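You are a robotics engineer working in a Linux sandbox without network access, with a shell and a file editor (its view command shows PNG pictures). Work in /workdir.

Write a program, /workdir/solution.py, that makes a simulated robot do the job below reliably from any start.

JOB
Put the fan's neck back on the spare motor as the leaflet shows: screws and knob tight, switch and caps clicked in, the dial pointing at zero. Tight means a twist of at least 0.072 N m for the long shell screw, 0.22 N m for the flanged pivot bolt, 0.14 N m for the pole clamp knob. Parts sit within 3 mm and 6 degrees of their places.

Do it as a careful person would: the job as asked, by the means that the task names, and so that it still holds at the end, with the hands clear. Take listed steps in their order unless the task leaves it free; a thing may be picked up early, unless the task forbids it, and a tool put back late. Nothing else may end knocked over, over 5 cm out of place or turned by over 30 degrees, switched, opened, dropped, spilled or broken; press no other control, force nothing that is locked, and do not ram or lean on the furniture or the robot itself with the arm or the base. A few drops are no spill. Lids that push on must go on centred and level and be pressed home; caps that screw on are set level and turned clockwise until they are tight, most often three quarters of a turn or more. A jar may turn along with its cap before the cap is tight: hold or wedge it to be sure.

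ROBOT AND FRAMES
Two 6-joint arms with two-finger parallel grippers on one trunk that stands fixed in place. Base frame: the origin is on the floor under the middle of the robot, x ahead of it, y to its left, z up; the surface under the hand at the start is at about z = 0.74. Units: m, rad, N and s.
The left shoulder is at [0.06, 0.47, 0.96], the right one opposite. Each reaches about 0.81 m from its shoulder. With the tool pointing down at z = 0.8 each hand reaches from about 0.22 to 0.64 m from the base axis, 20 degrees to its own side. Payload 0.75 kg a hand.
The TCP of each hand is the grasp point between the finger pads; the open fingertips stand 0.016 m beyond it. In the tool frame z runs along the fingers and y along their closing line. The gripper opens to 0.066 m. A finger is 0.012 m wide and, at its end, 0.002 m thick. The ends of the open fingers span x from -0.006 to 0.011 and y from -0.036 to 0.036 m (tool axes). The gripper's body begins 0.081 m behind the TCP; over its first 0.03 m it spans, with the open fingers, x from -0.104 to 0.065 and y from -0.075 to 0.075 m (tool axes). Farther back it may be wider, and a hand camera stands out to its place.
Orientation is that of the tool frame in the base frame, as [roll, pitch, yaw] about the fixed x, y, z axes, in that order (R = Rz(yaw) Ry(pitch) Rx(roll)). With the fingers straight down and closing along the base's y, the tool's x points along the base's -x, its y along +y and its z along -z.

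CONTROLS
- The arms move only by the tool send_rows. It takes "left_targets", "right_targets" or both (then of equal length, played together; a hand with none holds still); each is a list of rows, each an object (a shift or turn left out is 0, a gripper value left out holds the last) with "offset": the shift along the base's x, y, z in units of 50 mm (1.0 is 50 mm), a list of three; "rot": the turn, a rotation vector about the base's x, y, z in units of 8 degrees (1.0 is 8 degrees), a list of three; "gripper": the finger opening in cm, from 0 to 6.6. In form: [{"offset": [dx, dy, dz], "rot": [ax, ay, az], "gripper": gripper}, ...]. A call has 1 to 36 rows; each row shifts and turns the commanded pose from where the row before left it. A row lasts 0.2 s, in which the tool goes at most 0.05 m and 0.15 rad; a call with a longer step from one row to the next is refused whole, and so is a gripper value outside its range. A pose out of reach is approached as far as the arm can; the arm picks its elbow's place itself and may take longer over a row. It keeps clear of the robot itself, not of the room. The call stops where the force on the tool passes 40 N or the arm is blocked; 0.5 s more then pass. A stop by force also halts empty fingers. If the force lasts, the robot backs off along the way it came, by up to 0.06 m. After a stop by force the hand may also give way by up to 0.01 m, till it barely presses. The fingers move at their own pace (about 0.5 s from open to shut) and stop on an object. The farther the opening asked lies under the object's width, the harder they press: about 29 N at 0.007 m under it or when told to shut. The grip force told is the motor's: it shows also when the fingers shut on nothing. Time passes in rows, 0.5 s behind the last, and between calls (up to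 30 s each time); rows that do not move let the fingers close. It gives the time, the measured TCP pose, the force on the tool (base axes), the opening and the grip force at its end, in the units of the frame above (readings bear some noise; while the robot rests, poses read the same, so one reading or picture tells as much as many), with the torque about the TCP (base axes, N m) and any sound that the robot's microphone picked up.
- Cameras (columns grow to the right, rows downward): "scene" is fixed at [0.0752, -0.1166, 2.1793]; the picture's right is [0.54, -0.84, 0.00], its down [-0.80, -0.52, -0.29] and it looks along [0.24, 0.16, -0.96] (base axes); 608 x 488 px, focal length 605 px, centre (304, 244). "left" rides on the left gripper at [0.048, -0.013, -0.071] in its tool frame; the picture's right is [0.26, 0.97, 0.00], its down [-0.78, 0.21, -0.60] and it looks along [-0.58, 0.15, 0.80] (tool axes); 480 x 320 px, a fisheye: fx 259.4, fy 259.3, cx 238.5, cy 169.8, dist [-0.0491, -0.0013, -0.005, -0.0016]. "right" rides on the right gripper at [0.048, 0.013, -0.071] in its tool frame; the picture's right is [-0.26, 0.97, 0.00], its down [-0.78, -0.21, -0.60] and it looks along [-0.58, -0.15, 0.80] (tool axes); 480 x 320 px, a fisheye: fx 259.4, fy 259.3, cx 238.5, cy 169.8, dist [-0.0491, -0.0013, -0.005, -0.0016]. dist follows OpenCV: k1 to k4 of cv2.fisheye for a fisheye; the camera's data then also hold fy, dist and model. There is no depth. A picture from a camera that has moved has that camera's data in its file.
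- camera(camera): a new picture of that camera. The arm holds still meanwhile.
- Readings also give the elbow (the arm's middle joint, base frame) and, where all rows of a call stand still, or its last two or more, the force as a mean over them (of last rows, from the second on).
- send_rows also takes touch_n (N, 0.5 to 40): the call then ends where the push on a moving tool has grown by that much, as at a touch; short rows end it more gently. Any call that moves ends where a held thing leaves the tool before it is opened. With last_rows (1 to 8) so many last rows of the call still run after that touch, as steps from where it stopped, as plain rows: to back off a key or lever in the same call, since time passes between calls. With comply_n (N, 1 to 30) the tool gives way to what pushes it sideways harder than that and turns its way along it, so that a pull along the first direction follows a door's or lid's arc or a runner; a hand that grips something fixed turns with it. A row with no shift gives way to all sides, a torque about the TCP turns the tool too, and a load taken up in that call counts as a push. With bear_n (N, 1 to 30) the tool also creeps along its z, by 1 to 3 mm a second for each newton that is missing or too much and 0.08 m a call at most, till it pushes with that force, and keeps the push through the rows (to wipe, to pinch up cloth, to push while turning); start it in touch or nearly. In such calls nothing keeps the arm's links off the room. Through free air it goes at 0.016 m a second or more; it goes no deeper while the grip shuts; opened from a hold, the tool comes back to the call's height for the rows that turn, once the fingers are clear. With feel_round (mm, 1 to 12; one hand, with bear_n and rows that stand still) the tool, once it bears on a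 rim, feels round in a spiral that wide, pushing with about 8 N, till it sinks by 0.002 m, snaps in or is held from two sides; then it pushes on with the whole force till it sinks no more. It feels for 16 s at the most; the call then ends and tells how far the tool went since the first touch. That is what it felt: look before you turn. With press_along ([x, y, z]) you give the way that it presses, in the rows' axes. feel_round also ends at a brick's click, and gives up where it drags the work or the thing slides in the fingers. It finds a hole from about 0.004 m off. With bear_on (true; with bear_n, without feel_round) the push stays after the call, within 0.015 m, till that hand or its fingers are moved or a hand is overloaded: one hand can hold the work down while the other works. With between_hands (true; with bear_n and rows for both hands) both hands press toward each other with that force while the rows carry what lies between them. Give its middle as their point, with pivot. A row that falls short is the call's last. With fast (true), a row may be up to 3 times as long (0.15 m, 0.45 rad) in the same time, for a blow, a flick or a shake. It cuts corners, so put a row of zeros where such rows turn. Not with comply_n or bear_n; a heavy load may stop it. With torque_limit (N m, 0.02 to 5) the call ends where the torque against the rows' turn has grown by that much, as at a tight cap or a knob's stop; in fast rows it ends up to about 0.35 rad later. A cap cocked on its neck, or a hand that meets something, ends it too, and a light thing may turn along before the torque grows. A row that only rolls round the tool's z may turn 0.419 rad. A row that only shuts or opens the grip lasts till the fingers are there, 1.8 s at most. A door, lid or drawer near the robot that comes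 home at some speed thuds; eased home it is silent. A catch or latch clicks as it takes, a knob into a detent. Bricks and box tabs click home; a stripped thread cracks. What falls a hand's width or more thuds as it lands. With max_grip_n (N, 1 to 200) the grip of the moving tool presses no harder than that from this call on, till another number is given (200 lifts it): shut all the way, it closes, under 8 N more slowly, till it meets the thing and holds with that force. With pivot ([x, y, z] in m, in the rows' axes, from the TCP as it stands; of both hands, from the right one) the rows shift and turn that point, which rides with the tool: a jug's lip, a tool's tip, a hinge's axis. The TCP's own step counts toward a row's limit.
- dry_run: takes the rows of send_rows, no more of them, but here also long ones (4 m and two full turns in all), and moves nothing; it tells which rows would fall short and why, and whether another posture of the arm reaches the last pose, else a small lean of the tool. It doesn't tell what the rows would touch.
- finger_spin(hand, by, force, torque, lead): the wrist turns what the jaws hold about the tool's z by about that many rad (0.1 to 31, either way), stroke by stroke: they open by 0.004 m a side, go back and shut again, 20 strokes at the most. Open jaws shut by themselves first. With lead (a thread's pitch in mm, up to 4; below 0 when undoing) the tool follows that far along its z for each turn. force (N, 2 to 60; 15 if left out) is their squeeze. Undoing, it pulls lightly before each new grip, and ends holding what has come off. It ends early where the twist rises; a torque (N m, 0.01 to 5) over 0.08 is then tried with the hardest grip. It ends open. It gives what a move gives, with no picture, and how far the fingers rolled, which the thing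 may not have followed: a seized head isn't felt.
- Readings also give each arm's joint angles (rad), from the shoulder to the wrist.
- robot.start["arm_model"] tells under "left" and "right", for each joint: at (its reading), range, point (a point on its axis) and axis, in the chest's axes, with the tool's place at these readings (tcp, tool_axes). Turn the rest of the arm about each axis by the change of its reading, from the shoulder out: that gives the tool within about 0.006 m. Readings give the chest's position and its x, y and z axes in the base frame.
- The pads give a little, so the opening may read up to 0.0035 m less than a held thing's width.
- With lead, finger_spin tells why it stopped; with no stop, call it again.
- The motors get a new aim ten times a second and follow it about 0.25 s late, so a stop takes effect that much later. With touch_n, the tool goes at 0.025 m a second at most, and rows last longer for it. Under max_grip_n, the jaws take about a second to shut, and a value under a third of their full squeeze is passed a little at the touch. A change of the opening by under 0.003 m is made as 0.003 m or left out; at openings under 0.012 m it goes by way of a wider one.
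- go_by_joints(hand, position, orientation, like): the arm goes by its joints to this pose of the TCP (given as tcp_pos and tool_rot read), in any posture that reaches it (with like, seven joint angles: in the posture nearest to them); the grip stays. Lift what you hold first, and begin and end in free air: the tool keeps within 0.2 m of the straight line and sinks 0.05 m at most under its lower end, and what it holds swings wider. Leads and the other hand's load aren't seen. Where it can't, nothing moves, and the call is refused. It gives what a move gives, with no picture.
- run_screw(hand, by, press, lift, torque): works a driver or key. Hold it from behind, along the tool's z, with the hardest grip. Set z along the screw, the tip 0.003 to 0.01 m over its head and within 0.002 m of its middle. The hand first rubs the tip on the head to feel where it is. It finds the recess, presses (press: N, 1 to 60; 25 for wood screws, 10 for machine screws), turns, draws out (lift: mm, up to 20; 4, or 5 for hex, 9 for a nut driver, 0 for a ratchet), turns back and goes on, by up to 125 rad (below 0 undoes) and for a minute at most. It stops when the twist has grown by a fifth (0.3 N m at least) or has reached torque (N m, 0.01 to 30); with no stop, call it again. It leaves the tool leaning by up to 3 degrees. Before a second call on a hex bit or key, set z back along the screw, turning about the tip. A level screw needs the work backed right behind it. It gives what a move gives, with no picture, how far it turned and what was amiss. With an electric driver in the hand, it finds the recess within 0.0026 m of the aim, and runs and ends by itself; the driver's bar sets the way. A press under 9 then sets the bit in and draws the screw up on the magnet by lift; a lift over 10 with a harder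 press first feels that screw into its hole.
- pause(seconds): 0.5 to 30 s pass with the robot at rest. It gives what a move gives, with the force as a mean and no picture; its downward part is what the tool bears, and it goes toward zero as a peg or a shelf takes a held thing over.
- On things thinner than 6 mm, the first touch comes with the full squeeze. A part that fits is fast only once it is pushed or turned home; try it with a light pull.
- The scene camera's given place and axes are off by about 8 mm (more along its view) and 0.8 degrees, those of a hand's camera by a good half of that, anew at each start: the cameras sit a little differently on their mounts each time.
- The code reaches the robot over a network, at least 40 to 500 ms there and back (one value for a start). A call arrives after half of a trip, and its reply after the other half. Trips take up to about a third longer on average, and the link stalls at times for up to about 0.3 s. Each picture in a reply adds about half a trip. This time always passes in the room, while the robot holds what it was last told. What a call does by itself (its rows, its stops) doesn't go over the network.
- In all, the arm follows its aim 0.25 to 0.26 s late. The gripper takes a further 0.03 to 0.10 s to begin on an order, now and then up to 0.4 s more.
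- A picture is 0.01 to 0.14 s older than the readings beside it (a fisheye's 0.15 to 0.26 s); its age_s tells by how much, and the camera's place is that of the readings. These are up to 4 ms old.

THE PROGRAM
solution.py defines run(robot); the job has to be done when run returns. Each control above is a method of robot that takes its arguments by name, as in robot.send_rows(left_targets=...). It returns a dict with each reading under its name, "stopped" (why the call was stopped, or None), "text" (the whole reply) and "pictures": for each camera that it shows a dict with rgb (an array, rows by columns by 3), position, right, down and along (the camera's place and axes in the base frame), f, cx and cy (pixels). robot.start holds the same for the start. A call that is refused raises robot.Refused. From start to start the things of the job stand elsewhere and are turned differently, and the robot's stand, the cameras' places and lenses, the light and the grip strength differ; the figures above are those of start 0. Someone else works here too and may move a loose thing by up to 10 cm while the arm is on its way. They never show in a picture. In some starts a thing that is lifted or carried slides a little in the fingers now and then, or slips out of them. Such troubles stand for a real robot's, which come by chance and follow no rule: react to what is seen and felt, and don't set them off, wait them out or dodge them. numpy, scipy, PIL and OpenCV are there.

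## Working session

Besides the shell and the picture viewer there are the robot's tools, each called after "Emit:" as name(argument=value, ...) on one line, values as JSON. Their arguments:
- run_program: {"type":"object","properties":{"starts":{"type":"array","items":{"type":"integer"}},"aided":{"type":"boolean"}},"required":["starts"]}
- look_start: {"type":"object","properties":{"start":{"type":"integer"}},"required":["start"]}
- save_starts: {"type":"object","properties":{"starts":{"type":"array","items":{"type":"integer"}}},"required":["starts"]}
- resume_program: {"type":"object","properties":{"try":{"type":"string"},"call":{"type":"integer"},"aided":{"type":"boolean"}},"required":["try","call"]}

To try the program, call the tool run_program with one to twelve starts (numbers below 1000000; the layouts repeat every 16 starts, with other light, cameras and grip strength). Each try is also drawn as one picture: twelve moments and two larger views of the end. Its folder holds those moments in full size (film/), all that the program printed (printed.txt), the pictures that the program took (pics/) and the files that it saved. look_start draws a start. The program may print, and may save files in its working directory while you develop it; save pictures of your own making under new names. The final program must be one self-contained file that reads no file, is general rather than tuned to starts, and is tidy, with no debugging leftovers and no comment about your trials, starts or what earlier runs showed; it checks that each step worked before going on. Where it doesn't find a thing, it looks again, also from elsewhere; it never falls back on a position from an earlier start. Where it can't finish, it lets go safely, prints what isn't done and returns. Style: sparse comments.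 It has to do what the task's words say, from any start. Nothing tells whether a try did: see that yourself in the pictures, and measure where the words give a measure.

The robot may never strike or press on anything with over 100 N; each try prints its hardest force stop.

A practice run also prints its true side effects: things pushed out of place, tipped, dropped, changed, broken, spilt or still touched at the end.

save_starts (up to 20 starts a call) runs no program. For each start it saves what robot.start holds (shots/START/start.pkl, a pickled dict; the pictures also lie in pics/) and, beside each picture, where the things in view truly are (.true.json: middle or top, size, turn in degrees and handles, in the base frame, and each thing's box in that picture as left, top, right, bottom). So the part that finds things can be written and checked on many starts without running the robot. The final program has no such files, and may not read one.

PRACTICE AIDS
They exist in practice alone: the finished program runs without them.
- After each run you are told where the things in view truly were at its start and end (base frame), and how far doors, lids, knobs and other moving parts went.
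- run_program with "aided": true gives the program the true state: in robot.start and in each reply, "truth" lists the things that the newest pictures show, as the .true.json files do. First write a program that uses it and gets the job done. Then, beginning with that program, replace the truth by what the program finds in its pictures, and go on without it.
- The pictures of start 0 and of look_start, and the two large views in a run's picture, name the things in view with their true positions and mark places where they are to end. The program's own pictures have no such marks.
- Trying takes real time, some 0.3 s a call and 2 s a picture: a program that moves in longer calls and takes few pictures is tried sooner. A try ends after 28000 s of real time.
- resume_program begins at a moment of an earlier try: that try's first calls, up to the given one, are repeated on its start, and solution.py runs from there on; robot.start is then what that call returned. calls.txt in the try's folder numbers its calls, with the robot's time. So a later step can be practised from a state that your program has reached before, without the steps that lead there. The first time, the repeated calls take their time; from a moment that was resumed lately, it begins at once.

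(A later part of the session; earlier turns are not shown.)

```bash
cd /workdir/dev; cat z9.py z14.py lib.py hooks.py m_job.py mk.py
```

```text
# z9.py run state key first last : locate one part in recorded pictures
import lib
from lib import *
run,st,key,a,b=sys.argv[1:6]; job,P=world(run,st); part=job.parts[key]; pics=[p for n,p in P.items() if int(a)<=n<=int(b)]
for p in pics: p.arm.place(p)
for x in job.arms: x.held=None
job.leaflet.sure=True
tr=[t for p in pics for t in p.truth or [] if NAMES.get(t['name'],'screw' if 'shell screw' in t['name'] else '')==key.rstrip('12')][-1]
B=true_bench(job.truth); c=apply(job.bench.T@inv(B),np.array(tr['centre'])); print(len(pics),'pics; truth',tr['centre'],tr['tilt'],tr['yaw'],'in bench',apply(inv(B),np.array(tr['centre']))*1e3)
def note(what,*x):
    if what=="peak": print(what,(x[0]-c)*1e3,x[1])
    if what=='found':
        for w,p,f,v in sorted(x[0],key=lambda f:-f[0])[:6]: print('  %s worth %.2f score %.2f n %d tilt %.0f'%(p.name,w,f.score,f.count,angle(f.T[:3,2],EZ)),(apply(f.T,p.shape.middle)-c)*1e3)
lib.note=note
part.strayed=True; part.T=None; low,high,_=job.patch(c,0.14); t0=time.time(); job.locate(pics,low,high)
print('->',None if part.T is None else ((apply(part.T,part.shape.middle)-c)*1e3,angle(part.T[:3,2],EZ),part.sure),'%.1fs'%(time.time()-t0))
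v=job.volume(pics,low,high) if part.T is None else None
if v:
    for T,_ in v.guesses(part,10): print('   guess',(apply(T,part.shape.middle)-c)*1e3,'tilt %.0f az %.0f'%(angle(T[:3,2],EZ),heading(T[:3,2])))
show([zoom(p,c,3,(300,300),[(part.shape,part.T)] if part.T is not None else []) for p in sorted(pics,key=lambda p:norm(p.T[:3,3]-c))[:8]],'z9',4) if 0 else cv2.imwrite('/workdir/v/z9.png',np.hstack([zoom(p,c,2.5,(300,300),[(part.shape,part.T)] if part.T is not None else []) for p in sorted(pics,key=lambda p:norm(p.T[:3,3]-c))[:5]]))
if part.T is not None:
    job.busy=job.arms[0]; t0=time.time(); take,stops=job.route(part,job.seats(key)); print('route',take.cost,take.arm and take.arm.side,bool(stops),take.arm and (angle(take.tool[:3,2],-EZ),take.tool[2,1]/DEG,take.opening),time.time()-t0)
import lib
from lib import *
job,F,pic=bare('044_start302'); num=lambda f:int(os.path.basename(f).split('_')[0]); S=pickle.load(open('/workdir/cases/302.pkl','rb'))
job.bench.T=S['bench']; job.driver.T=job.bench.T@DRIVER_HOLE; job.leaflet.T=job.bench.T@shift(200,340); job.leaflet.sure=True
for a,x in zip(job.arms,S['arms']): a.__dict__.update(x)
for k in list(SEATS)[:9]: job.parts[k].T,job.parts[k].fitted=job.seat_of(k),True
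pics=[pic(f) for f in F if int(sys.argv[1])<=num(f)<=int(sys.argv[2])]; part=job.parts['washer']; part.strayed=True; c=apply(job.bench.T,[.022,0,.076])
def note(what,*x):
    if what=='peak': print(what,(x[0]-c)*1e3,x[1])
    if what=='found':
        for w,p,f,v in sorted([f for f in x[0] if f[1] is part],key=lambda f:-f[0])[:5]: print('  %s worth %.2f score %.2f n %d tilt %.0f'%(p.name,w,f.score,f.count,angle(f.T[:3,2],EZ)),(apply(f.T,p.shape.middle)-c)*1e3)
lib.note=note; low,high,_=job.patch(job.bench.T[:3,3],0.14); t0=time.time(); job.rummage(part,pics,low,high); print(len(pics),time.time()-t0,part.T is not None,part.sure)
cv2.imwrite('/workdir/v/z9.png',np.hstack([zoom(p,c,3,(300,300),[(part.shape,part.T)] if part.T is not None else [],job.things(part)) for p in sorted(pics,key=lambda p:norm(p.T[:3,3]-c))[:6]]))
if part.T is not None:
    job.busy=job.arms[0]; take,stops=job.route(part,job.seats('washer')); print('route',take.cost,take.arm and take.arm.side,bool(stops),take.arm and (angle(take.tool[:3,2],-EZ),take.tool[2,1]/DEG,take.opening))
import glob,re,sys,time,pickle,json,os
sys.path.insert(0,'/workdir/dev')
def source(): return re.sub(r'~(?=-?\d)','',''.join(open(f).read() for f in sorted(glob.glob('/workdir/src/[a-y]_*.py'))))
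open('/tmp/built.py','w').write(source()); exec(compile(source(),'/tmp/built.py','exec'))
def note(*a): pass
from tl import ld,tagged,grid,lab,show
np.set_printoptions(linewidth=220,suppress=True,precision=2)
class Stub:
    class Refused(Exception): pass
    def __init__(s,start): s.start=start; s.next=None
    def camera(s,camera): return {'pictures':{camera:s.next}}
def replay(arm,d):
    arm.robot.next=d; arm.width=d['read'][arm.side+'_width']; return arm.picture()
def overlay(p,items,k=2,crop=None,size=None,others=()):
    uv=[p.trace(p.visible(sh,T,[it for j,it in enumerate(items) if j!=i]+list(others),1.5 if k>4 else 3),T)[0] for i,(sh,T) in enumerate(items)]
    uv=np.vstack(uv) if uv else np.zeros((0,2))
    H,W=p.rgb.shape[:2]; c=np.array([(W-1)/2,(H-1)/2]) if crop is None else np.array(crop); size=size or (int(W*k),int(H*k))
    M=np.array([[-k,0,size[0]/2+k*c[0]],[0,-k,size[1]/2+k*c[1]]],float)
    im=cv2.warpAffine(p.rgb[:,:,::-1].copy(),M,size,flags=cv2.INTER_CUBIC)
    for q in uv@M[:,:2].T+M[:,2]: cv2.circle(im,tuple(np.round(q*8).astype(int)),6,(255,255,0),-1,cv2.LINE_AA,3)
    return im
exec(open('/workdir/dev/aid.py').read())
def shot(s):
    d=pickle.load(open(f'/workdir/shots/{s}/start.pkl','rb')); T={}
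    for k in ('scene','left','right'):
        for t in json.load(open(f'/workdir/shots/{s}/pics/000_{k}.true.json'))['things']: T[t['name']]=t
    return d,list(T.values())
def calls(run):
    if not os.path.exists(glob.glob('/workdir/runs/'+run)[0]+'/calls.pkl'): return []
    f=open(glob.glob('/workdir/runs/'+run)[0]+'/calls.pkl','rb'); L=[]
    try:
        while True: L.append(pickle.load(f))
    except (EOFError,pickle.UnpicklingError): return L
def world(run,key='end'):
    """Job with the calibration of a snapshot, and all pictures of the run by call number."""
    d=glob.glob('/workdir/runs/'+run)[0]; S=pickle.load(open(f'{d}/state_{key}.pkl','rb')); job=Job(Stub(S['start'])); job.bench.T=S['bench']
    for k,v in S['parts'].items(): job.parts[k].T,job.parts[k].sure,job.parts[k].fitted=(*v,False)[:3]
    job.leaflet.T=S.get('leaflet'); job.driver.T=S.get('driver',job.bench.T@DRIVER_HOLE); job.truth=S.get('truth')
    for a,x in zip(job.arms,S['arms']): a.__dict__.update(x)
    P={}
    for n,name,k,r in calls(run):
        if name=='camera' and k['camera']!='scene':
            a=job.arms[k['camera']=='right']; a.read(last); a.robot.next=r['pictures'][a.side]; P[n]=a.picture(); P[n].truth=r.get('truth')
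        elif 'clock' in r: last=r
    return job,P
def zoom(p,X,k,size=(700,700),items=(),others=()): return overlay(p,list(items),k,p.project(apply(inv(p.T),np.array(X))),size,others)
def rec(s):
    job,P=world(f'02[12]_start{s}'); job.truth=pickle.load(open(glob.glob(f'/workdir/runs/02[12]_start{s}')[0]+'/state_end.pkl','rb'))['truth']; return job,list(P.values())
def cases(run,what=None):
    """Yields (job in the recorded state, case, latest picture of the arm)."""
    L=calls(run); job=Job(Stub(L[0][3])); pics={}
    for n,name,k,r in L:
        if name=='camera': pics[n]=(k['camera'],r['pictures'][k['camera']],last,r.get('truth'))
        elif 'clock' in r: last=r
    def pic(n):
        side,d,last,tr=pics[n]; a=job.arms[side=='right']; a.read(last); a.robot.next=d; p=a.picture(); p.truth=tr; p.n=n
        if a.held is not None: p.blockers.append((a.held.shape,inv(a.eye(None))@a.grasp))
        return p
    job.pic,job.pics=pic,pics; job.s=int(run.split('start')[1])
    for c in pickle.load(open(f'/workdir/cases/{run}.pkl','rb')):
        if what and c['what'] not in what: continue
        job.bench.T,job.driver.T,job.leaflet.T=c['bench'],c['driver'],c['leaflet']
        for k,v in c['parts'].items(): job.parts[k].T,job.parts[k].sure,job.parts[k].fitted=v
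        for a,x,h in zip(job.arms,c['arms'],c['held']): a.__dict__.update(x); a.held=dict(job.parts,driver=job.driver)[h[0]] if h else None
        if c['side']: job.busy=job.arms[c['side']=='right']
        c['key']=(c['held'][c['side']=='right'] or [None])[0]
        yield job,c
def truth_err(job,c,key,T):
    part=job.parts[key]; x,y={2:(0,.1),7:(0,.1),8:(0,.1),3:(-.05,.15),6:(-.05,.15),9:(-.05,.15),4:(0,.2),10:(0,-.05),11:(0,.15),12:(0,.05),13:(0,-.1),15:(-.05,.05)}.get(job.s%16,(0,0))
    m=apply(pose([.51+x,.13+y,TABLE])@inv(job.bench.T)@T,part.shape.middle); ts=[t for t in c['truth'] if NAMES.get(t['name'],'screw' if 'shell screw' in t['name'] else '')==key.rstrip('12')]
    t=min(ts,key=lambda t:norm(m-t['centre'])); return (m-t['centre'])*1e3,t
def bare(run):
    """Job and a picture loader for a run of the final build (needs save_starts of that start)."""
    d=glob.glob('/workdir/runs/'+run)[0]; S,truth=shot(int(d.split('start')[-1])); job=Job(Stub(S)); job.truth=truth
    files=[f for f in sorted(glob.glob(d+'/pics/*_[lr]*.json'),key=lambda f:int(os.path.basename(f).split('_')[0])) if '/000_' not in f]
    def pic(f,width=WIDEST):
        D=json.load(open(f)); D['rgb']=cv2.imread(f[:-4]+'png')[:,:,::-1]; a=job.arms['right' in os.path.basename(f)]
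        a.q=a.nominal_joints(frame_of(D)@inv(a.mount)); a.width=width; a.robot.next=D; return a.picture()
    return job,files,pic


import pickle,time,os,traceback,re
np.set_printoptions(linewidth=220,suppress=True,precision=1)
cv2.setNumThreads(1)
class Spy:
    def __init__(s,r,n=0): s.r=r; s.start=r.start; s.Refused=r.Refused; s.n=n; s.last=r.start; s.truth=r.start.get('truth'); s.f=open('calls.pkl','wb'); pickle.dump((n,'start',{},r.start),s.f)
    def merge(s,new):
        if new: s.truth=[t for t in s.truth or [] if t['name'] not in [u['name'] for u in new]]+list(new)
    def __getattr__(s,name):
        if name.startswith('__'): raise AttributeError(name)
        def call(**k):
            if time.time()-T0>CFG.get('limit',2400) or s.n-CFG.get('mark',s.n)>CFG.get('calls',260): raise SystemExit('limit')
            r=getattr(s.r,name)(**k); s.n+=1; s.merge(r.get('truth'))
            pickle.dump((s.n,name,k,{a:b for a,b in r.items() if a!='truth' or name=='camera'}),s.f)
            if 'clock' in r:
                s.last=r; t=[l for l in r['text'].split('\n') if l and not re.match(r'(head pan|left_|right_|chest|clock|truth|stops so|left joints allow|right joints allow)',l)]
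                if t: say('TEXT',*t)
            return r
        return call
LOGF=None; SPY=None; JOB=None; T0=time.time()
def fmt(v): return ','.join('%.1f'%x for x in np.ravel(v))
def say(*w):
    print(SPY.n,'%.0fs'%SPY.last['clock'],*[fmt(x) if isinstance(x,np.ndarray) else '%.2f'%x if isinstance(x,float) else x for x in w],file=LOGF,flush=True)
def crop(p,part,T,name,others=()):
    X=apply(inv(p.T)@T,part.shape.middle[None]); k=min(6,150/(max(part.shape.radius*1.1,0.03)/norm(X)*260)); c=p.project(X)[0]
    M=np.array([[-k,0,150+k*c[0]],[0,-k,150+k*c[1]]]); im=cv2.warpAffine(p.rgb[:,:,::-1].copy(),M,(300,300),flags=cv2.INTER_CUBIC); E=p.visible(part.shape,T,list(others),3)
    for q in (p.trace(E,T)[0]@M[:,:2].T+M[:,2] if len(E) else ()): cv2.circle(im,tuple(np.round(q*8).astype(int)),5,(255,255,0),-1,cv2.LINE_AA,3)
    cv2.putText(im,'%d %s'%(SPY.n,name),(3,14),0,0.5,(0,255,0),1); cv2.imwrite('ov/%04d_%s.jpg'%(SPY.n,name.replace(' ','_')),im)
def true_of(part):
    if not SPY.truth: return None
    if part is JOB.driver: return [t for t in SPY.truth if 'driver' in t['name']]
    key=[k for k,p in JOB.parts.items() if p is part][0]; c=[t for t in SPY.truth if NAMES.get(t['name'],'screw' if 'shell screw' in t['name'] else '')==key.rstrip('12')]
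    return c
def off_truth(part,T):
    c=true_of(part)
    if not c: return ''
    m=apply(true_bench(SPY.truth)@inv(JOB.bench.T)@T,part.shape.middle); t=min(c,key=lambda t:norm(m-t['centre']))
    return 'est-true %s tilt %.0f/%s yaw %.0f/%s'%(fmt((m-t['centre'])*1000),angle(T[:3,2],EZ),t['tilt'],heading(T[:3,0]),t['yaw'])
def note(what,*a):
    if what in('refine','grasp'):
        part,pics,fit=a[:3]; T=a[3] if len(a)>3 else part.T; m=part.shape.middle
        say(what,part.name,'n',fit.count,'score',fit.score,'moved',(apply(fit.T,m)-apply(T,m))*1000,rotvec(fit.T[:3,:3]@T[:3,:3].T)/DEG,off_truth(part,fit.T),*a[4:])
        crop(pics[-1],part,fit.T,what+' '+part.name,JOB.things(part))
    elif what in('settled','gripped','sink','press','inserted'):
        arm,T,pt=a; d=apply(arm.tool,pt)-apply(T,pt); j=arm.jacobian(arm.q,pt)[:3,1]
        if what=='settled': d[:2]-=j[:2]/j[2]*d[2]
        if what in('sink','press'): return print('   %s %s Fz%.0f;'%(what[0],fmt(d*1000) if what=='sink' else '%.1f'%((arm.tool[2,3]-TABLE)*1000),arm.force[2]),end='',file=LOGF)
        say(what,d*1000,'rot',rotvec(arm.tool[:3,:3]@T[:3,:3].T)/DEG,'F',arm.force,'w %.1f z %.1f'%(arm.width*1000,(arm.tool[2,3]-TABLE)*1000))
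    elif what=='shot': CFG.get('extra') and crop(a[0].picture(),a[1],a[1].T,'shot '+a[1].name,JOB.things(a[1]))
    elif what in('found','fingers','screw'): pass
    elif what=='route':
        part,take,stops=a; say(what,part.name,float(take.cost),*([take.arm.side,'via' if stops else 'direct','tilt %.0f slope %.0f w %.0f open %.0f'%(angle(take.tool[:3,2],-EZ),take.tool[2,1]/DEG,part.widths[take.grip]*1e3,take.opening*1e3)] if take.arm else []))
    elif what=='key': CFG['key']=a[0]
    elif what=='snapshot': snapshot(a[0])
    elif what=='stroke':
        arm,pt=a[:2]; a=(0,*a); key=CFG['key']; part=JOB.parts[key]; c=true_of(part); t=min(c,key=lambda t:norm((true_bench(SPY.truth)@inv(JOB.bench.T)@part.T)[:3,3]-t['centre'])) if c else {}
        say(what,'q5 %.2f w %.1f Fz %.0f'%(arm.q[5],arm.width*1000,arm.force[2]),(apply(arm.tool,pt)-apply(JOB.seat_of(key),EZ*SEATS[key].thread.head))*1000,'tw %.2f'%arm.twist(),t.get('centre'),t.get('yaw'),*[' '.join('%d'%round(x) for x in v) for v in a[3:]])
    elif what=='picture':
        arm=a[0]
        if CFG.get('extra') and arm.held is not None:
            p=arm.picture(); crop(p,arm.held,arm.tool@arm.grasp,'at '+arm.held.name,JOB.things()); say('held',off_truth(arm.held,arm.tool@arm.grasp))
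    else: say(what,*a)
ARMKEYS=('errors','doubt','sightings','aim','way','lag','grasp','span')
def snapshot(key):
    J=JOB; pickle.dump(dict(n=SPY.n,start=SPY.start,truth=SPY.truth,bench=J.bench.T,driver=J.driver.T,memo=(J.meeting,J.collar_grip,{k:p.wound for k,p in J.parts.items()}),leaflet=J.leaflet.T,busy=J.arms.index(J.busy or J.arms[0]),parts={k:(p.T,p.sure,p.fitted) for k,p in J.parts.items()},arms=[{k:getattr(a,k) for k in ARMKEYS} for a in J.arms],held=[[k for k,p in dict(J.parts,driver=J.driver).items() if p is a.held] for a in J.arms]),open('state_%s.pkl'%key,'wb'))
    CFG['mark']=SPY.n; say('STEP',key,'real %.0f cpu %.0f'%(time.time()-T0,time.process_time()))
def _locked(old):
    import fcntl,ctypes
    def new(self,pictures,*a):
        with open('/tmp/locate%d.lock'%(os.getpid()%2),'w') as f:
            fcntl.flock(f,fcntl.LOCK_EX); r=old(self,pictures,*a)
            for p in (pictures if isinstance(pictures,list) else a[0]): p.maps={}
            ctypes.CDLL(None).malloc_trim(0); return r
    return new
for _n in('locate','register'): setattr(Search,_n,_locked(getattr(Search,_n)))
def begin(robot):
    global LOGF,SPY,JOB
    CFG.update(CFG.get('by',{}).get(int(os.getcwd().split('start')[-1].split('_')[0]),{}))
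    os.makedirs('ov',exist_ok=True); LOGF=open('log.txt','w'); SPY=Spy(robot)
    if CFG.get('state'):
        S=pickle.load(open('/workdir/runs/%s/state_%s.pkl'%CFG['state'],'rb')); SPY.start=S['start']; SPY.n=S['n']; SPY.truth=S.get('truth'); SPY.merge(robot.start.get('truth'))
    JOB=Job(SPY)
    if CFG.get('state'):
        JOB.bench.T=S['bench']; JOB.driver.T=S.get('driver',JOB.bench.T@DRIVER_HOLE)
        JOB.leaflet.T,JOB.leaflet.sure,JOB.busy=S['leaflet'],True,JOB.arms[S['busy']]
        for k,v in S['parts'].items(): JOB.parts[k].T,JOB.parts[k].sure,JOB.parts[k].fitted=v
        for a,d in zip(JOB.arms,S['arms']): a.__dict__.update(d); a.read(robot.start)
        for a,h in zip(JOB.arms,S['held']): a.held=dict(JOB.parts,driver=JOB.driver)[h[0]] if h else None
        if len(S.get('memo') or ())==3:
            JOB.meeting,JOB.collar_grip,w=S['memo']
            for k in w: JOB.parts[k].wound=w[k]
    return JOB
def run(robot):
    job=begin(robot)
    try: main(job)
    except (Exception,SystemExit): say(traceback.format_exc()); print(traceback.format_exc()[-200:])
    snapshot('end'); SPY.f.close()
def main(job):
    if not CFG.get('state'):
        job.survey()
        for k,p in job.parts.items(): say('seen',k,p.sure,'MISSING' if p.T is None else off_truth(p,p.T))
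    if CFG.get('first'): exec(CFG['first'],globals(),dict(job=job))
    for key in CFG.get('steps',list(SEATS)):
        snapshot(key)
        try:
            if key in CFG.get('exp',()):
                if not job.parts[key].fitted: job.persist(key,job.advance)
                snapshot('turn_'+key); globals()['exp_'+key](job)
            else: job.fit_part(key)
        except Exception as e:
            say('FAILED',key,e if isinstance(e,Trouble) else traceback.format_exc()); print('FAILED',key,str(e)[:80])
            if any(a.held is job.driver for a in job.arms): break
            try: job.withdraw(job.busy)
            except Exception as e: say('no withdraw',e)
            if key in('lower','upper'): break
        if SPY.truth: say('RESULT',key,off_truth(job.parts[key],job.seat_of(key)))
    job.clear_hands()
def exp_screw2(job):
    if job.arms[0].held is None:
        for k in('screw1','screw2'): job.persist(k,job.twirl); snapshot('twirled')
        job.wield_driver(); snapshot('wield')
    for k in('screw1','screw2'): job.persist(k,job.drive)
    snapshot('stow'); job.stow_driver()
def exp_drop(job,where):
    state=dict(first=True)
    def step(key):
        if state.pop('first',None):
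            job.draw_driver(); arm=job.arms[1]
            if where=='carry': job.go(arm,pose(job.bench.T[:3,3]*[0,1,0]+[0.36,-0.2,TABLE+0.09]-(arm.tool@arm.grasp)[:3,3])@arm.tool)
            if where in('meet','cradle'): job.pass_left(); arm=job.arms[0]
            if where=='cradle': job.go(arm,job.stance(apply(job.bench.T,[-0.08,-0.07,0.13]),arm.grasp[:3,3],0.014,[arm])[1])
            snapshot('drop'); arm.grip(0.06); arm.play([arm.aim]*5); arm.grip(0); job.busy=arm
            raise Trouble('dropped on purpose')
        say('RETRIEVED'); job.wield_driver(); return job.stow_driver()
    try: job.persist('bolt',step)
    except Trouble as e: say('FAILED',e)
# mk.py main.py "dict(...)"  -> development build ; mk.py final [path] -> plain build
import sys,glob,re
src=re.sub(r'~(?=-?\d)','',''.join(open(f).read() for f in sorted(glob.glob('/workdir/src/[a-y]_*.py'))))
R=lambda f:open('/workdir/dev/'+f).read()
if sys.argv[1]=='final':
    src=re.sub(r'(?m)^ *note\(.*\n','',src); compile(src,'s','exec'); assert 'note(' not in src
    open(sys.argv[2] if sys.argv[2:] else '/workdir/solution.py','w').write(src)
else: open('/workdir/solution.py','w').write("import os\nos.environ['OPENBLAS_NUM_THREADS']='1'\n"+src+R('aid.py')+R('hooks.py')+'CFG=%s\n'%sys.argv[2]+R(sys.argv[1]))
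```

```bash
cd /workdir; cat src/d_arm.py src/i_driver.py | cut -c1-200 | head -c 29000
```

```text
# ---------------------------------------------------------------- an arm

DOWN = turn(EY, 180)
PAD = np.array([3.0, 0, 13.0]) * MM
TIP = np.array([0, 0, 15.4]) * MM
WIDEST = 66 * MM
REACH = 0.6
# A joint hangs by SAG, trails its aim by PLAY in the way it last moved, and gives by 1 / STIFFNESS under a torque.
SAG = np.array([0, 20.0, 8.0, 0, 1.0, 0]) * 1e-3
PLAY = np.array([2.5, 15.0, 6.0, 3.0, 3.5, 3.0]) * 1e-3
LEEWAY = np.array([0.05, 0.003, 0.05, 0.05, 0.05, 0.05])
TICK = 1.6e-3
STIFFNESS = np.array([200.0, 430, 430, 100, 100, 50])
ROLL_STIFFNESS = 9.3
# Doubt about the arm's base, its joints' zeros and the camera's mount.
DOUBT = np.r_[np.array([20, 20, 7]) * MM, np.array([0.4, 0.4, 2, 0.6, 0.6, 0.6, 2.5, 2.5, 2.5]) * DEG, [3.5 * MM] * 3, [0.45 * DEG] * 3]
FINGERS = {side: finger_shape(side) for side in (1, -1)}
FAT_FINGERS = {side: finger_shape(side, 0.9) for side in (1, -1)}


class Trouble(Exception):
    """A step went otherwise than planned."""


def spun(axis, angles):
    """Rotations about one coordinate axis, as a stack of poses."""
    i, j = (axis + 1) % 3, (axis + 2) % 3
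    T = np.zeros(np.shape(angles) + (4, 4)) + np.eye(4)
    T[..., i, i] = T[..., j, j] = np.cos(angles)
    T[..., j, i] = np.sin(angles)
    T[..., i, j] = -T[..., j, i]
    return T


def small_log(T):
    w = [T[..., 2, 1] - T[..., 1, 2], T[..., 0, 2] - T[..., 2, 0], T[..., 1, 0] - T[..., 0, 1]]
    return np.concatenate([T[..., :3, 3], np.stack(w, -1) / 2], -1)


def lifted(T, height):
    return pose(EZ * height) @ T


def between(A, B, share):
    return pose(A[:3, 3] + share * (B[:3, 3] - A[:3, 3]), rot(share * rotvec(B[:3, :3] @ A[:3, :3].T)) @ A[:3, :3])


class Arm:
    """Kinematics, calibration and motion. Poses are true ones; joint values are as the motors read them."""

    def __init__(self, robot, side):
        self.robot, self.side = robot, side
        model, chest = robot.start["arm_model"][side], np.array(robot.start["chest position"])
        self.shoulder, elbow, wrist = np.array(model["point"])[[1, 3, 5]] + chest
        tool = pose(model["tcp"] + chest, np.array(model["tool_axes"]).T)
        self.links = norm(elbow - self.shoulder), norm(wrist - elbow), norm(tool[:3, 3] - wrist)
        self.forget()
        real = [0, 1, 3, 4, 5, 6]
        q = self.nominal_joints(tool)
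        self.signs = np.sign((self.jacobian(q)[3:].T * np.array(model["axis"])[real]).sum(1))
        self.zeros = q - self.signs * np.array(model["at"])[real]
        self.limits = np.sort(self.zeros + self.signs * np.array(model["range"])[real].T, 0) + [[1], [-1]] * LEEWAY
        self.read(robot.start)
        self.lens = Picture(robot.start["pictures"][side])
        self.mount = inv(self.nominal(self.q)) @ self.lens.T
        self.aim, self.way, self.lag = self.q, np.zeros(6), -SAG
        self.held, self.grasp, self.span, self.clicked = None, None, 0.0, False

    # kinematics

    def chain(self, q):
        """Frames at the elbow, the wrist and the tool."""
        upper, fore, hand = (pose(EX * length) for length in self.links)
        elbow = pose(self.shoulder) @ spun(2, q[..., 0]) @ spun(1, q[..., 1]) @ upper
        wrist = elbow @ spun(1, q[..., 2]) @ fore
        return elbow, wrist, wrist @ spun(0, q[..., 3]) @ spun(1, q[..., 4]) @ spun(0, q[..., 5]) @ (hand @ spun(1, np.pi / 2))

    def nominal(self, q):
        return self.chain(q)[2]

    def nominal_joints(self, T):
        upper, fore, hand = self.links
        v = T[..., :3, 3] - hand * T[..., :3, 2] - self.shoulder
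        waist = np.arctan2(v[..., 1], v[..., 0])
        elbow = np.arccos(np.clip(((v * v).sum(-1) - upper ** 2 - fore ** 2) / (2 * upper * fore), -1, 1))
        shoulder = -np.arctan2(v[..., 2], np.hypot(v[..., 0], v[..., 1])) - np.arctan2(fore * np.sin(elbow), upper + fore * np.cos(elbow))
        M = spun(1, -shoulder - elbow) @ spun(2, -waist) @ T @ spun(1, -np.pi / 2)
        wrist = np.arctan2(M[..., 1, 0], -M[..., 2, 0]), np.arccos(np.clip(M[..., 0, 0], -1, 1)), np.arctan2(M[..., 0, 1], M[..., 0, 2])
        return np.stack([waist, shoulder, elbow, *wrist], -1)

    def base(self, errors):
        return pose(self.shoulder) @ exp(errors[:6]) @ pose(-self.shoulder)

    def true(self, q, errors=None):
        errors = self.errors if errors is None else errors
        return self.base(errors) @ self.nominal(q + errors[6:12])

    def joints(self, T):
        return self.nominal_joints(inv(self.base(self.errors)) @ T) - self.errors[6:12]

    def stretch(self, q):
        upper, fore, _ = self.links
        return np.sqrt(upper ** 2 + fore ** 2 + 2 * upper * fore * np.cos(q[..., 2]))

    def unsteadiness(self, q):
        """The nearer the arm is to being straight, the more its elbow jitters."""
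        return 8 * np.exp((self.stretch(q) - REACH) / (30 * MM))

    def allows(self, q):
        within = ((q > self.limits[0]) & (q < self.limits[1])).all(-1)
        return within & (self.stretch(q) < REACH) & (self.stretch(q) > 0.17) & (q[..., 4] > 0.2) & (np.abs(q[..., [0, 3]]) < 1.9).all(-1)

    def jacobian(self, q, point=(0, 0, 0)):
        """How a point of the tool moves and turns with each joint, in the room's axes."""
        T = self.true(q + np.vstack([np.zeros(6), np.eye(6) * 1e-6])) @ pose(point)
        return adjoint(pose(R=T[0, :3, :3])) @ small_log(inv(T[0]) @ T[1:]).T / 1e-6

    @property
    def tool(self):
        return self.true(self.q)

    @property
    def load(self):
        """Points of the held part in the tool's frame."""
        return np.zeros((0, 3)) if self.held is None else apply(self.grasp, self.held.points)

    # calibration

    def forget(self):
        self.errors, self.doubt, self.sightings = np.zeros(18), np.diag(DOUBT ** 2), []

    def eye(self, q, errors=None):
        """The camera's pose in the room, or without joint values in the tool's frame."""
        errors = self.errors if errors is None else errors
        mount = self.mount @ exp(errors[12:])
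        return mount if q is None else self.true(q, errors) @ mount

    def eye_jacobian(self, q):
        back = np.linalg.inv(self.eye(q))
        return np.stack([small_log(back @ self.eye(q, self.errors + e)) for e in np.eye(18) * 1e-6], -1) / 1e-6

    def compare(self, picture, shape, T, others, carried=False, **search):
        """Fits a shape whose pose T is known, in the room or on the tool, within the doubt about the camera."""
        A, J = adjoint(inv(T) @ picture.T), self.eye_jacobian(None if carried else picture.q)
        return Fit(shape, T, A @ (2 * J @ self.doubt @ J.T + spread(0.4, 0.12)) @ A.T, [picture], others, **search)

    def learn(self, picture, T, fit, carried=False):
        """Takes a good fit as a measurement of where the camera truly is."""
        if fit.count < 60 or fit.score < 0.27:
            return False
        q, A = None if carried else picture.q, adjoint(inv(fit.T) @ picture.T)
        information = 0.3 * A.T @ fit.information @ A
        information = np.linalg.solve(np.eye(6) + information @ spread(0.15, 0.05), information)
        self.sightings.append((q, self.eye(q) @ inv(picture.T) @ T @ inv(fit.T) @ picture.T, information))
        self.calibrate()
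        self.place(picture)
        return True

    def recentre(self):
        """Shifts and turns all sightings so that the arm's base stands at its own place; returns that change."""
        change = inv(self.base(self.errors * np.isin(range(18), (0, 1, 5))))
        self.sightings = [(q, T if q is None else change @ T, information) for q, T, information in self.sightings]
        self.calibrate()
        return change

    def calibrate(self):
        groups = [[s for s in self.sightings if (s[0] is None) == carried] for carried in (False, True)]
        for _ in range(3):
            H, b = np.diag(DOUBT ** -2), -self.errors / DOUBT ** 2
            for group in filter(None, groups):
                q, seen, information = zip(*group)
                q = None if q[0] is None else np.array(q)
                miss = small_log(np.linalg.inv(self.eye(q)) @ np.array(seen))
                J = np.broadcast_to(self.eye_jacobian(q), (len(miss), 6, 18))
                chi = np.einsum("ni,nij,nj->n", miss, information, miss)
                weighted = J.transpose(0, 2, 1) @ (np.array(information) / np.sqrt(1 + chi / 8)[:, None, None])
                H, b = H + (weighted @ J).sum(0), b + (weighted @ miss[..., None]).sum(0)[:, 0]
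            self.doubt = np.linalg.inv(H)
            self.errors = self.errors + self.doubt @ b

    def place(self, picture):
        picture.T = self.eye(picture.q)
        back = inv(self.eye(None))
        picture.blockers[:2] = [(FAT_FINGERS[s], back @ pose(EY * s * picture.width / 2)) for s in (1, -1)]

    def picture(self):
        picture = Picture(self.robot.camera(camera=self.side)["pictures"][self.side])
        picture.q, picture.width, picture.arm = self.q, self.width, self
        self.place(picture)
        return picture

    def sight_fingers(self, picture):
        solids = [Hull(s.corners / MM + [0, side * picture.width / MM / 2, 0], i == 0)
                  for side in (1, -1) for i, s in enumerate(FINGERS[side].solids)]
        picture.blockers = []
        fit = self.compare(picture, Shape(solids), self.true(picture.q), [], carried=True, **WIDE_SEARCH)
        self.learn(picture, self.true(picture.q), fit, carried=True)
        self.place(picture)

    # motion

    def read(self, reply):
        self.q = self.zeros + self.signs * np.delete(reply[self.side + "_joint angles"], 2)
        self.width = reply[self.side + "_width"]
        self.force, self.torque = np.array(reply[self.side + "_contact_force"]), np.array(reply[self.side + "_ft_torque"])

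    def aim_for(self, q, way=0):
        """The aim under which the joints come to rest at q, having moved a given way; the shoulder's load grows with reach."""
        load = np.ones(6)
        load[1] = (self.links[0] * np.cos(q[1]) + self.links[1] * np.cos(q[1] + q[2])) / 0.48
        return q + (self.lag + PLAY * way) * load

    def jump(self, q, mend=True):
        """Goes by the joints, after which the aim is known exactly, whereas rows let it drift."""
        T = self.nominal(q)
        angles = np.arctan2(T[2, 1], T[2, 2]), -np.arcsin(T[2, 0]), np.arctan2(T[1, 0], T[0, 0])
        like = np.insert((q - self.zeros) * self.signs, 2, 0)
        self.moved(q, self.robot.go_by_joints(hand=self.side, position=T[:3, 3].tolist(), orientation=np.array(angles).tolist(),
                                              like=like.tolist()), mend)

    def moved(self, aim, reply, mend=True):
        self.read(reply)
        self.aim = aim
        self.clicked |= any(line.startswith("heard") and ("snap" in line or "click" in line) for line in reply["text"].splitlines())
        if reply["stopped"]:
            self.aim, self.way = self.q, np.zeros(6)
            if mend:
                with contextlib.suppress(self.robot.Refused):
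                    self.jump(self.aim_for(self.q), mend=False)
            raise Trouble(f"the {self.side} arm was stopped")

    def play(self, aims, opening=None, fast=False):
        """Sends joint aims as rows."""
        steps = []
        for a, b in zip([self.aim, *aims], aims):
            way = log(inv(self.nominal(a)) @ self.nominal(b))
            steps += list(np.linspace(a, b, 2 + int(max(norm(way[:3]) / 0.048, norm(way[3:]) / (0.42 if fast else 0.145))))[1:])
        for first in range(0, len(steps), 36):
            part = np.array(steps[first:first + 36])
            T = self.nominal(np.vstack([self.aim, part]))
            rows = [{"offset": ((B[:3, 3] - A[:3, 3]) / 0.05).round(9).tolist(),
                     "rot": (rotvec(B[:3, :3] @ A[:3, :3].T) / (8 * DEG)).round(9).tolist()} for A, B in zip(T, T[1:])]
            if opening is not None:
                rows[0]["gripper"] = float(np.clip(opening * 100, 0, 6.6))
            self.moved(part[-1], self.robot.send_rows(**{self.side + "_targets": rows}, fast=fast))

    def follow(self, path, opening=None, rest=0, free=True):
        """Moves the joints along a path. In free air, what they fall short by is made up for in later moves."""
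        aims, start = [], self.q
        for before, q in zip([start, *path], path):
            self.way = np.clip(self.way + (q - before) / 0.0005, -1, 1)
            aims.append(self.aim_for(q, self.way))
        self.play(aims + aims[-1:] * rest, opening)
        if free:
            short = (path[-1] - self.q) * (np.abs(self.q - start) > 0.006)
            self.lag = np.clip(self.lag + 0.2 * short, -SAG - PLAY, -SAG + PLAY)

    def nudge(self, step, relax=False, ticks=1):
        """A small step of some joints; one that sticks gets a further tick each time. Relaxed, the others don't creep."""
        way = np.sign(step)
        change = way * np.maximum(way * (self.aim_for(self.q + step, 0.85 * way) - self.aim), ticks * TICK)
        if relax:
            change = np.where(way, change, self.aim_for(self.q) - self.aim)
        self.way = np.where(way, way, self.way * (not relax))
        try:
            self.jump(self.aim + change)
        except self.robot.Refused:
            note("refused")
            self.play([self.aim + change])

    def grip(self, opening):
        self.play([self.aim], opening)

    def roll(self, by, point=TIP):
        """Rolls the hand clockwise about the line from the wrist through a point of the tool."""
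        axis = unit(point + EZ * self.links[2])
        q = self.joints(self.tool @ np.array([about(point, axis * a) for a in np.linspace(0, by, 2 + int(abs(by) / 0.34))]))
        self.play(list(self.aim + np.unwrap(q, axis=0)[1:] - q[0]), fast=True)

    def twist(self):
        """The torque with which the hand rolls clockwise, from how far it trails its aim."""
        return (self.aim[5] - self.q[5]) * ROLL_STIFFNESS

    def paced(self, a, b):
        """A straight way in joint space, cut into rows."""
        shares = np.linspace(0, 1, 41)
        T = self.nominal(a + shares[:, None] * (b - a))
        steps = small_log(np.linalg.inv(T[:-1]) @ T[1:])
        time = np.r_[0, np.cumsum(np.maximum(np.linalg.norm(steps[:, :3], axis=1) / 0.032, np.linalg.norm(steps[:, 3:], axis=1) / 0.1))]
        return list(a + np.interp(np.linspace(0, time[-1], int(time[-1]) + 2)[1:], time, shares)[:, None] * (b - a))

    def glide(self, T, pace=6 * MM, **how):
        """Moves the tool in a straight line."""
        start = self.tool
        way = log(inv(start) @ T)
        n = 1 + int(max(norm(way[:3]) / pace, norm(way[3:]) / 0.08))
        path = self.joints(np.array([between(start, T, (i + 1) / n) for i in range(n)]))
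        if (self.stretch(path) > REACH + 4 * MM).any() or np.abs(np.diff([self.q, *path], axis=0)).max() > 1:
            raise Trouble("that lies out of reach")
        self.follow(list(path), **how)

    def settle(self, T, point=PAD, within=0.45 * MM, height=None, tries=9):
        """Sets the wrist so that the shoulder alone, in going down, takes a point of the tool to its place in T.

        With a tolerance for the height, the elbow takes it there instead, which it does in finer steps.
        """
        joints = [1 if height is None else 2, 3, 4, 5]
        for left in range(tries, -1, -1):
            miss = apply(T, point) - apply(self.tool, point)
            twist = rotvec(T[:3, :3] @ self.tool[:3, :3].T)[2]
            J = self.jacobian(self.q, point)[[0, 1, 2, 5]]
            if height is not None and (abs(miss[2]) < height or left < tries / 2):
                miss[2] = 0
            step, A = np.zeros(6), J[:, joints]
            step[joints] = np.linalg.solve(A.T @ A + 0.01 ** 2 * np.eye(4), A.T @ np.r_[miss, twist])
            off = np.abs(step) * np.r_[0, 0, 0, np.linalg.norm(J[:2, 3:5], axis=0), 0.045] / within
            off[2] = 0 if height is None else abs(miss[2]) / height
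            if off.max() < 1 or not left:
                return
            if left < tries - 1 and angle(self.tool[:3, 2], T[:3, 2]) > 5:
                raise Trouble("something is in the hand's way")
            step *= off >= 1
            if 0 < abs(step[3]) < 0.005:
                step[0], step[3] = step[3] * (J[:2, 3] @ J[:2, 0]) / (J[:2, 0] @ J[:2, 0]), 0
            self.nudge(step, relax=True)

    def trim(self, T, point=PAD, within=1 * MM):
        """Brings all joints to their values for T, till a point of the tool is in its place."""
        for _ in range(6):
            step = self.joints(T) - self.q
            if norm(apply(T, point) - apply(self.tool, point)) < within or np.abs(step).max() < 1.5 * TICK:
                return
            self.nudge(step * (np.abs(step) > 1.5 * TICK), relax=True)

    def draw_out(self, height, step):
        """Lifts a thing out of a narrow hole, each joint aiming only a little ahead, so that it doesn't wedge."""
        T = self.tool
        for _ in range(40):
            risen = max(self.height(T), 0)
            if risen > height:
                return
            way = self.joints(lifted(T, 1.2 * risen + step)) - self.q
            self.nudge(way * (np.abs(way) > TICK), relax=True)
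            note("sink", self, T, PAD)
        raise Trouble("it sticks in its hole")

    def rise(self, height, point=PAD):
        """Lifts the tool by the shoulder alone."""
        T = lifted(self.tool, height)
        for _ in range(6):
            if self.height(T, point) < -0.25 * height:
                self.nudge(np.eye(6)[1] * self.height(T, point) / -self.jacobian(self.q, point)[2, 1], ticks=2)

    def height(self, T, point=PAD):
        return (apply(self.tool, point) - apply(T, point))[2]

    def bears(self):
        return self.force[2] > 8

    def dip(self, T, point=PAD, ticks=1):
        """Lowers the tool by the shoulder till it bears or is down at T; tells how far above T it is then."""
        for _ in range(14):
            left = self.height(T, point)
            if left < 0.6 * MM or self.bears():
                break
            self.nudge(np.eye(6)[1] * min(left, 3 * MM) / -self.jacobian(self.q, point)[2, 1], ticks=ticks)
            note("sink", self, T, point)
        return self.height(T, point)


# ---------------------------------------------------------------- the screwdriver

COLLAR, HANDLE, SUNK = 109 * MM, 153 * MM, 64 * MM
# The bit's thin end doesn't show in pictures; it lies that far from where it seems, in the left hand's axes.
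BIT = np.array([1.7, -0.4, 0]) * MM
# How far the hand rolls to either side, bare and with the screwdriver; its own friction shows as a twist of up to IDLE_TWIST.
SWING, BIT_SWING, IDLE_TWIST = 2.65, 1.7, 0.1


class Driving(Search):
    """The right hand fetches the screwdriver by its collar; the left one, which reaches the neck, takes it from behind."""

    meeting, collar_grip, dropped = None, None, False

    def first_free(self, arm, tools, moves, things, enough=15 * MM):
        """The first of some tool poses that leaves the hand room, also after each of some moves, or else the roomiest."""
        spare = np.full(len(tools), enough)
        for poses in (tools, *(move(tools) for move in moves)):
            q = arm.joints(poses)
            ok = arm.allows(q) & (arm.stretch(q) < REACH - 12 * MM) & (np.abs(q[:, 5]) < 2.8) & (q[:, 4] > 0.5) & (spare > 0)
            spare[~ok] = -1
            if ok.any():
                spare[ok] = np.minimum(spare[ok], self.clearance(arm, q[ok], 50 * MM, things, arm.load, enough))
        if spare.max() < 0:
            raise Trouble("there is no room to handle the screwdriver")
        return tools[spare.argmax()]

    def clasp(self, arm, T, back, point):
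        """Takes the screwdriver at T, coming along the fingers."""
        driver, height = self.driver, apply(inv(self.driver.T) @ T, point)[2]
        self.go(arm, T @ pose(-back * EZ), WIDEST)
        if self.refine(driver, [self.look(arm)], (2, 2, 1), (1.5, 1.5, 5), (3, 2, 1)).score < 0.25:
            raise Trouble("the screwdriver isn't where it was")
        T = pose(apply(driver.T, height * EZ) - apply(T, point)) @ T
        arm.glide(T, 12 * MM, opening=46 * MM)
        arm.trim(T, point)
        arm.grip(0)
        note("gripped", arm, T, point)
        if arm.width < 15 * MM:
            raise Trouble("the screwdriver isn't in the fingers")
        grasp = inv(arm.tool) @ driver.T
        arm.held, arm.grasp, arm.span = driver, pose(-apply(grasp, height * EZ) * EY) @ grasp, arm.width

    def unclasp(self, arm, back):
        arm.grip(46 * MM)
        self.driver.T, arm.held = arm.tool @ arm.grasp, None
        poses = np.array([arm.tool @ pose(-share * back * EZ) for share in (1, 0.85, 0.7, 0.55)])
        arm.glide(poses[arm.allows(arm.joints(poses)).argmax()], 12 * MM)

    def hold_out(self, arm, T):
        self.go(arm, T)
        self.check_grasp(arm, self.look(arm))
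        self.driver.T, self.busy = arm.tool @ arm.grasp, self.arms[arm is self.arms[0]]

    def draw_driver(self):
        """Lifts the screwdriver out of its block with the right hand."""
        arm = self.busy = self.arms[1]
        collar = pose(apply(self.driver.T, COLLAR * EZ))
        tools = np.array([collar @ turn(EZ, yaw) @ turn(EY, -tilt) @ turn(EX, 180) @ pose(-PAD)
                          for tilt in (70, 64, 58) for yaw in (98, 90, 82, 10, 0)])
        T = self.first_free(arm, tools, (lambda T: lifted(T, 90 * MM), lambda T: T @ shift(z=-55)), self.things(self.driver), enough=8 * MM)
        self.clasp(arm, T, 55 * MM, PAD)
        T, self.collar_grip = arm.tool, inv(arm.grasp)
        arm.draw_out(SUNK - 10 * MM, 6 * MM)
        arm.glide(lifted(T, 90 * MM), free=False)
        self.check_grasp(arm, self.look(arm), inv(arm.tool) @ self.driver.T)
        if self.in_hole(arm, arm.tool):
            self.unclasp(arm, 55 * MM)
            raise Trouble("the screwdriver has slid back into its block")

    def pass_left(self):
        left, right = self.arms
        held = pose(R=right.tool[:3, :3]) @ pose(-right.grasp[:3, 3])
        tools = np.array([pose([x, y, TABLE + z]) @ turn(EZ, yaw - heading(held[:3, 2])) @ held for z in (0.07, 0.09)
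                          for x, y in ((0.28, 0.03), (0.24, 0.02), (0.3, 0.08), (0.22, -0.01)) for yaw in (125, 115, 135)])
        self.hold_out(right, self.first_free(right, tools, (lambda T: T @ shift(z=-55),), self.things()))
        self.meeting = self.driver.T
        tools = self.driver.T @ self.driver.turns @ pose(HANDLE * EZ) @ DOWN
        self.clasp(left, self.first_free(left, tools, (lambda T: T @ shift(z=-85),), self.things(self.driver)), 85 * MM, TIP)
        self.unclasp(right, 55 * MM)
        self.check_grasp(left, self.look(left))

    def pass_right(self):
        left, right = self.arms
        tools = np.array([shift(-d / 3, d) @ self.meeting @ inv(left.grasp) for d in (0, 25, 50, 75, 100)])
        self.hold_out(left, self.first_free(left, tools, (lambda T: T @ shift(z=-70),), self.things()))
        self.clasp(right, self.driver.T @ self.collar_grip, 55 * MM, PAD)
        self.unclasp(left, 85 * MM)
        self.check_grasp(right, self.look(right))

    def sheathe_driver(self, arm, home):
        """Lowers the screwdriver, held by its collar, into its block."""
        self.go(arm, lifted(home @ inv(arm.grasp), 88 * MM))
        for misses in range(12):
            self.check_grasp(arm, self.look(arm))
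            T, tip = pose(1.5 * peck(misses)) @ home @ inv(arm.grasp), arm.grasp[:3, 3]
            arm.glide(lifted(T, SUNK + 3 * MM), 3 * MM)
            arm.trim(lifted(T, SUNK + 3 * MM), tip)
            note("gripped", arm, T, tip)
            self.sink(arm, arm.height(T, tip) - 2 * MM, tip, 7 * MM)
            note("inserted", arm, T, tip)
            if arm.height(T, tip) < SUNK - 20 * MM:
                self.unclasp(arm, 55 * MM)
                self.driver.T = self.bench.T @ DRIVER_HOLE
                return
            arm.glide(lifted(T, SUNK + 12 * MM))
        raise Trouble("the screwdriver doesn't go into its block")

    def wield_driver(self):
        left, right = self.arms
        if left.held is None:
            if right.held is None:
                self.draw_driver()
            self.pass_left()
        return left

    def stow_driver(self):
        left, right = self.arms
        if left.held is not None:
            self.pass_right()
        if right.held is not None:
            self.sheathe_driver(right, self.bench.T @ DRIVER_HOLE)
            if self.refine(self.driver, [self.look(right)], (2, 2, 1), (1.5, 1.5, 5), (3, 2, 1)).score < 0.25:
                raise Trouble("the screwdriver doesn't stand in its block")
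        return True

    def wind(self, arm, point, end, torque, astray=lambda: False):
        """Rolls the hand on in small steps; tells whether it bore a torque with some to spare before the roll's end."""
        twists, goal = [0], 1.4 * torque + IDLE_TWIST
        while arm.q[5] < end - 0.25 * (twists[-1] < 0.7 * goal) and min(twists[-2:]) < goal and not astray():
            arm.roll(np.clip(0.3 * (goal + IDLE_TWIST / 2 - max(twists[-2:])) / goal, 0.03, 0.3) if twists[-1] < goal else 0.01, point)
            twists.append(arm.twist())
        note("stroke", arm, point, np.array(twists) * 100, [arm.torque[2] * 100])
        return min(twists[-2:]) >= goal and not astray()

    def aim_bit(self, arm, key, aside):
        """Looks at the bit and the screw; returns the bit's place on the tool and the pose in which it meets the head."""
        part, pictures = self.parts[key], self.check_seat(arm, key)
        proud, tip = SEATS[key].thread.proud(part.wound), arm.grasp[:3, 3] + BIT
        part.T = lifted(self.seat_of(key), proud)
        if not SEATS[key].base:
            self.refine(part, pictures, (1, 1, 0.3), 0.1)
        return tip, self.bit_stance(arm, key, tip, aside)

    def bit_stance(self, arm, key, tip, aside=0):
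        return self.stance(apply(self.parts[key].T, EZ * SEATS[key].thread.head) + aside, tip, 14 * MM, [arm], -BIT_SWING)[1]

    def press_and_turn(self, arm, key, aside):
        """One stroke of the screwdriver; tells whether the bit sat in the recess and whether the screw is tight."""
        def astray():
            off = apply(arm.tool, tip) - apply(T, tip)
            return norm(off[:2]) > 4 * MM or off[2] < -4.5 * MM or off[2] > -0.4 * MM and arm.q[5] > begun + 1.3

        self.go(arm, lifted(self.bit_stance(arm, key, arm.grasp[:3, 3] + BIT), 12 * MM))
        for _ in range(2):
            tip, T = self.aim_bit(arm, key, aside)
            self.come_down(arm, T, 3.5 * MM, tip, within=0.5 * MM)
            arm.nudge(np.zeros(6), relax=True)
        arm.dip(lifted(T, -5.5 * MM), tip, 2)
        note("stroke", arm, tip, tip * 1e3)
        begun = arm.q[5]
        tight = self.wind(arm, tip, BIT_SWING + 0.3, SEATS[key].thread.torque, astray)
        engaged = not astray()
        self.parts[key].wound += engaged * (arm.q[5] - begun - 0.4) / (2 * np.pi)
        note("shot", arm, self.parts[key])
        self.draw_bit(arm, tip)
        return engaged, tight

    def drive(self, key):
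        """Tightens a screw with the screwdriver, which is taken afresh once it has turned askew in the fingers."""
        part, thread, misses = self.parts[key], SEATS[key].thread, 0
        part.T = lifted(self.seat_of(key), thread.proud(part.wound))
        for _ in range(14 + int(2 * max(thread.turns - part.wound, 0))):
            arm = self.wield_driver()
            if angle(arm.grasp[:3, 2], -EZ) > 7:
                self.pass_right()
                self.pass_left()
            engaged, tight = self.press_and_turn(arm, key, 1.3 * peck(misses))
            misses += not engaged
            if tight:
                self.check_seat(arm, key)
                return True
        raise Trouble(f"the {part.name} doesn't get tight")

    def draw_bit(self, arm, tip):
        """Under a twist the bit wedges in the recess and lifts the work, so it is unwound and wiggled on its way out."""
        arm.roll(-0.05 - max(arm.twist(), 0) / ROLL_STIFFNESS, tip)
        arm.nudge(np.zeros(6), relax=True)
        arm.rise(3 * MM, tip)
        note("shot", arm, self.driver)
        for by in (0.05, -0.05):
            arm.roll(by, tip)
        arm.rise(10 * MM, tip)

    def pinch_head(self, arm, T, thread, proud):
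        """Shuts the fingertips on a fastener's head. They stand on its flange if it has one, which gives them the most of a low head."""
        T = lifted(T, proud if thread.flanged else proud / 2)
        if arm.height(T, TIP) > 9 * MM or angle(arm.tool[:3, 2], T[:3, 2]) > 3:
            self.come_down(arm, T, (1 + 3 * thread.flanged) * MM, TIP, thread.opening, 1.5 * MM)
        if thread.flanged:
            arm.settle(T, TIP, 1.1 * MM)
            arm.dip(lifted(T, -2 * MM), TIP, 2)
        else:
            arm.settle(T, TIP, 1.1 * MM, 0.6 * MM + 0.1 * proud)
            arm.nudge(np.zeros(6), relax=True)
        arm.grip(0)
 
```

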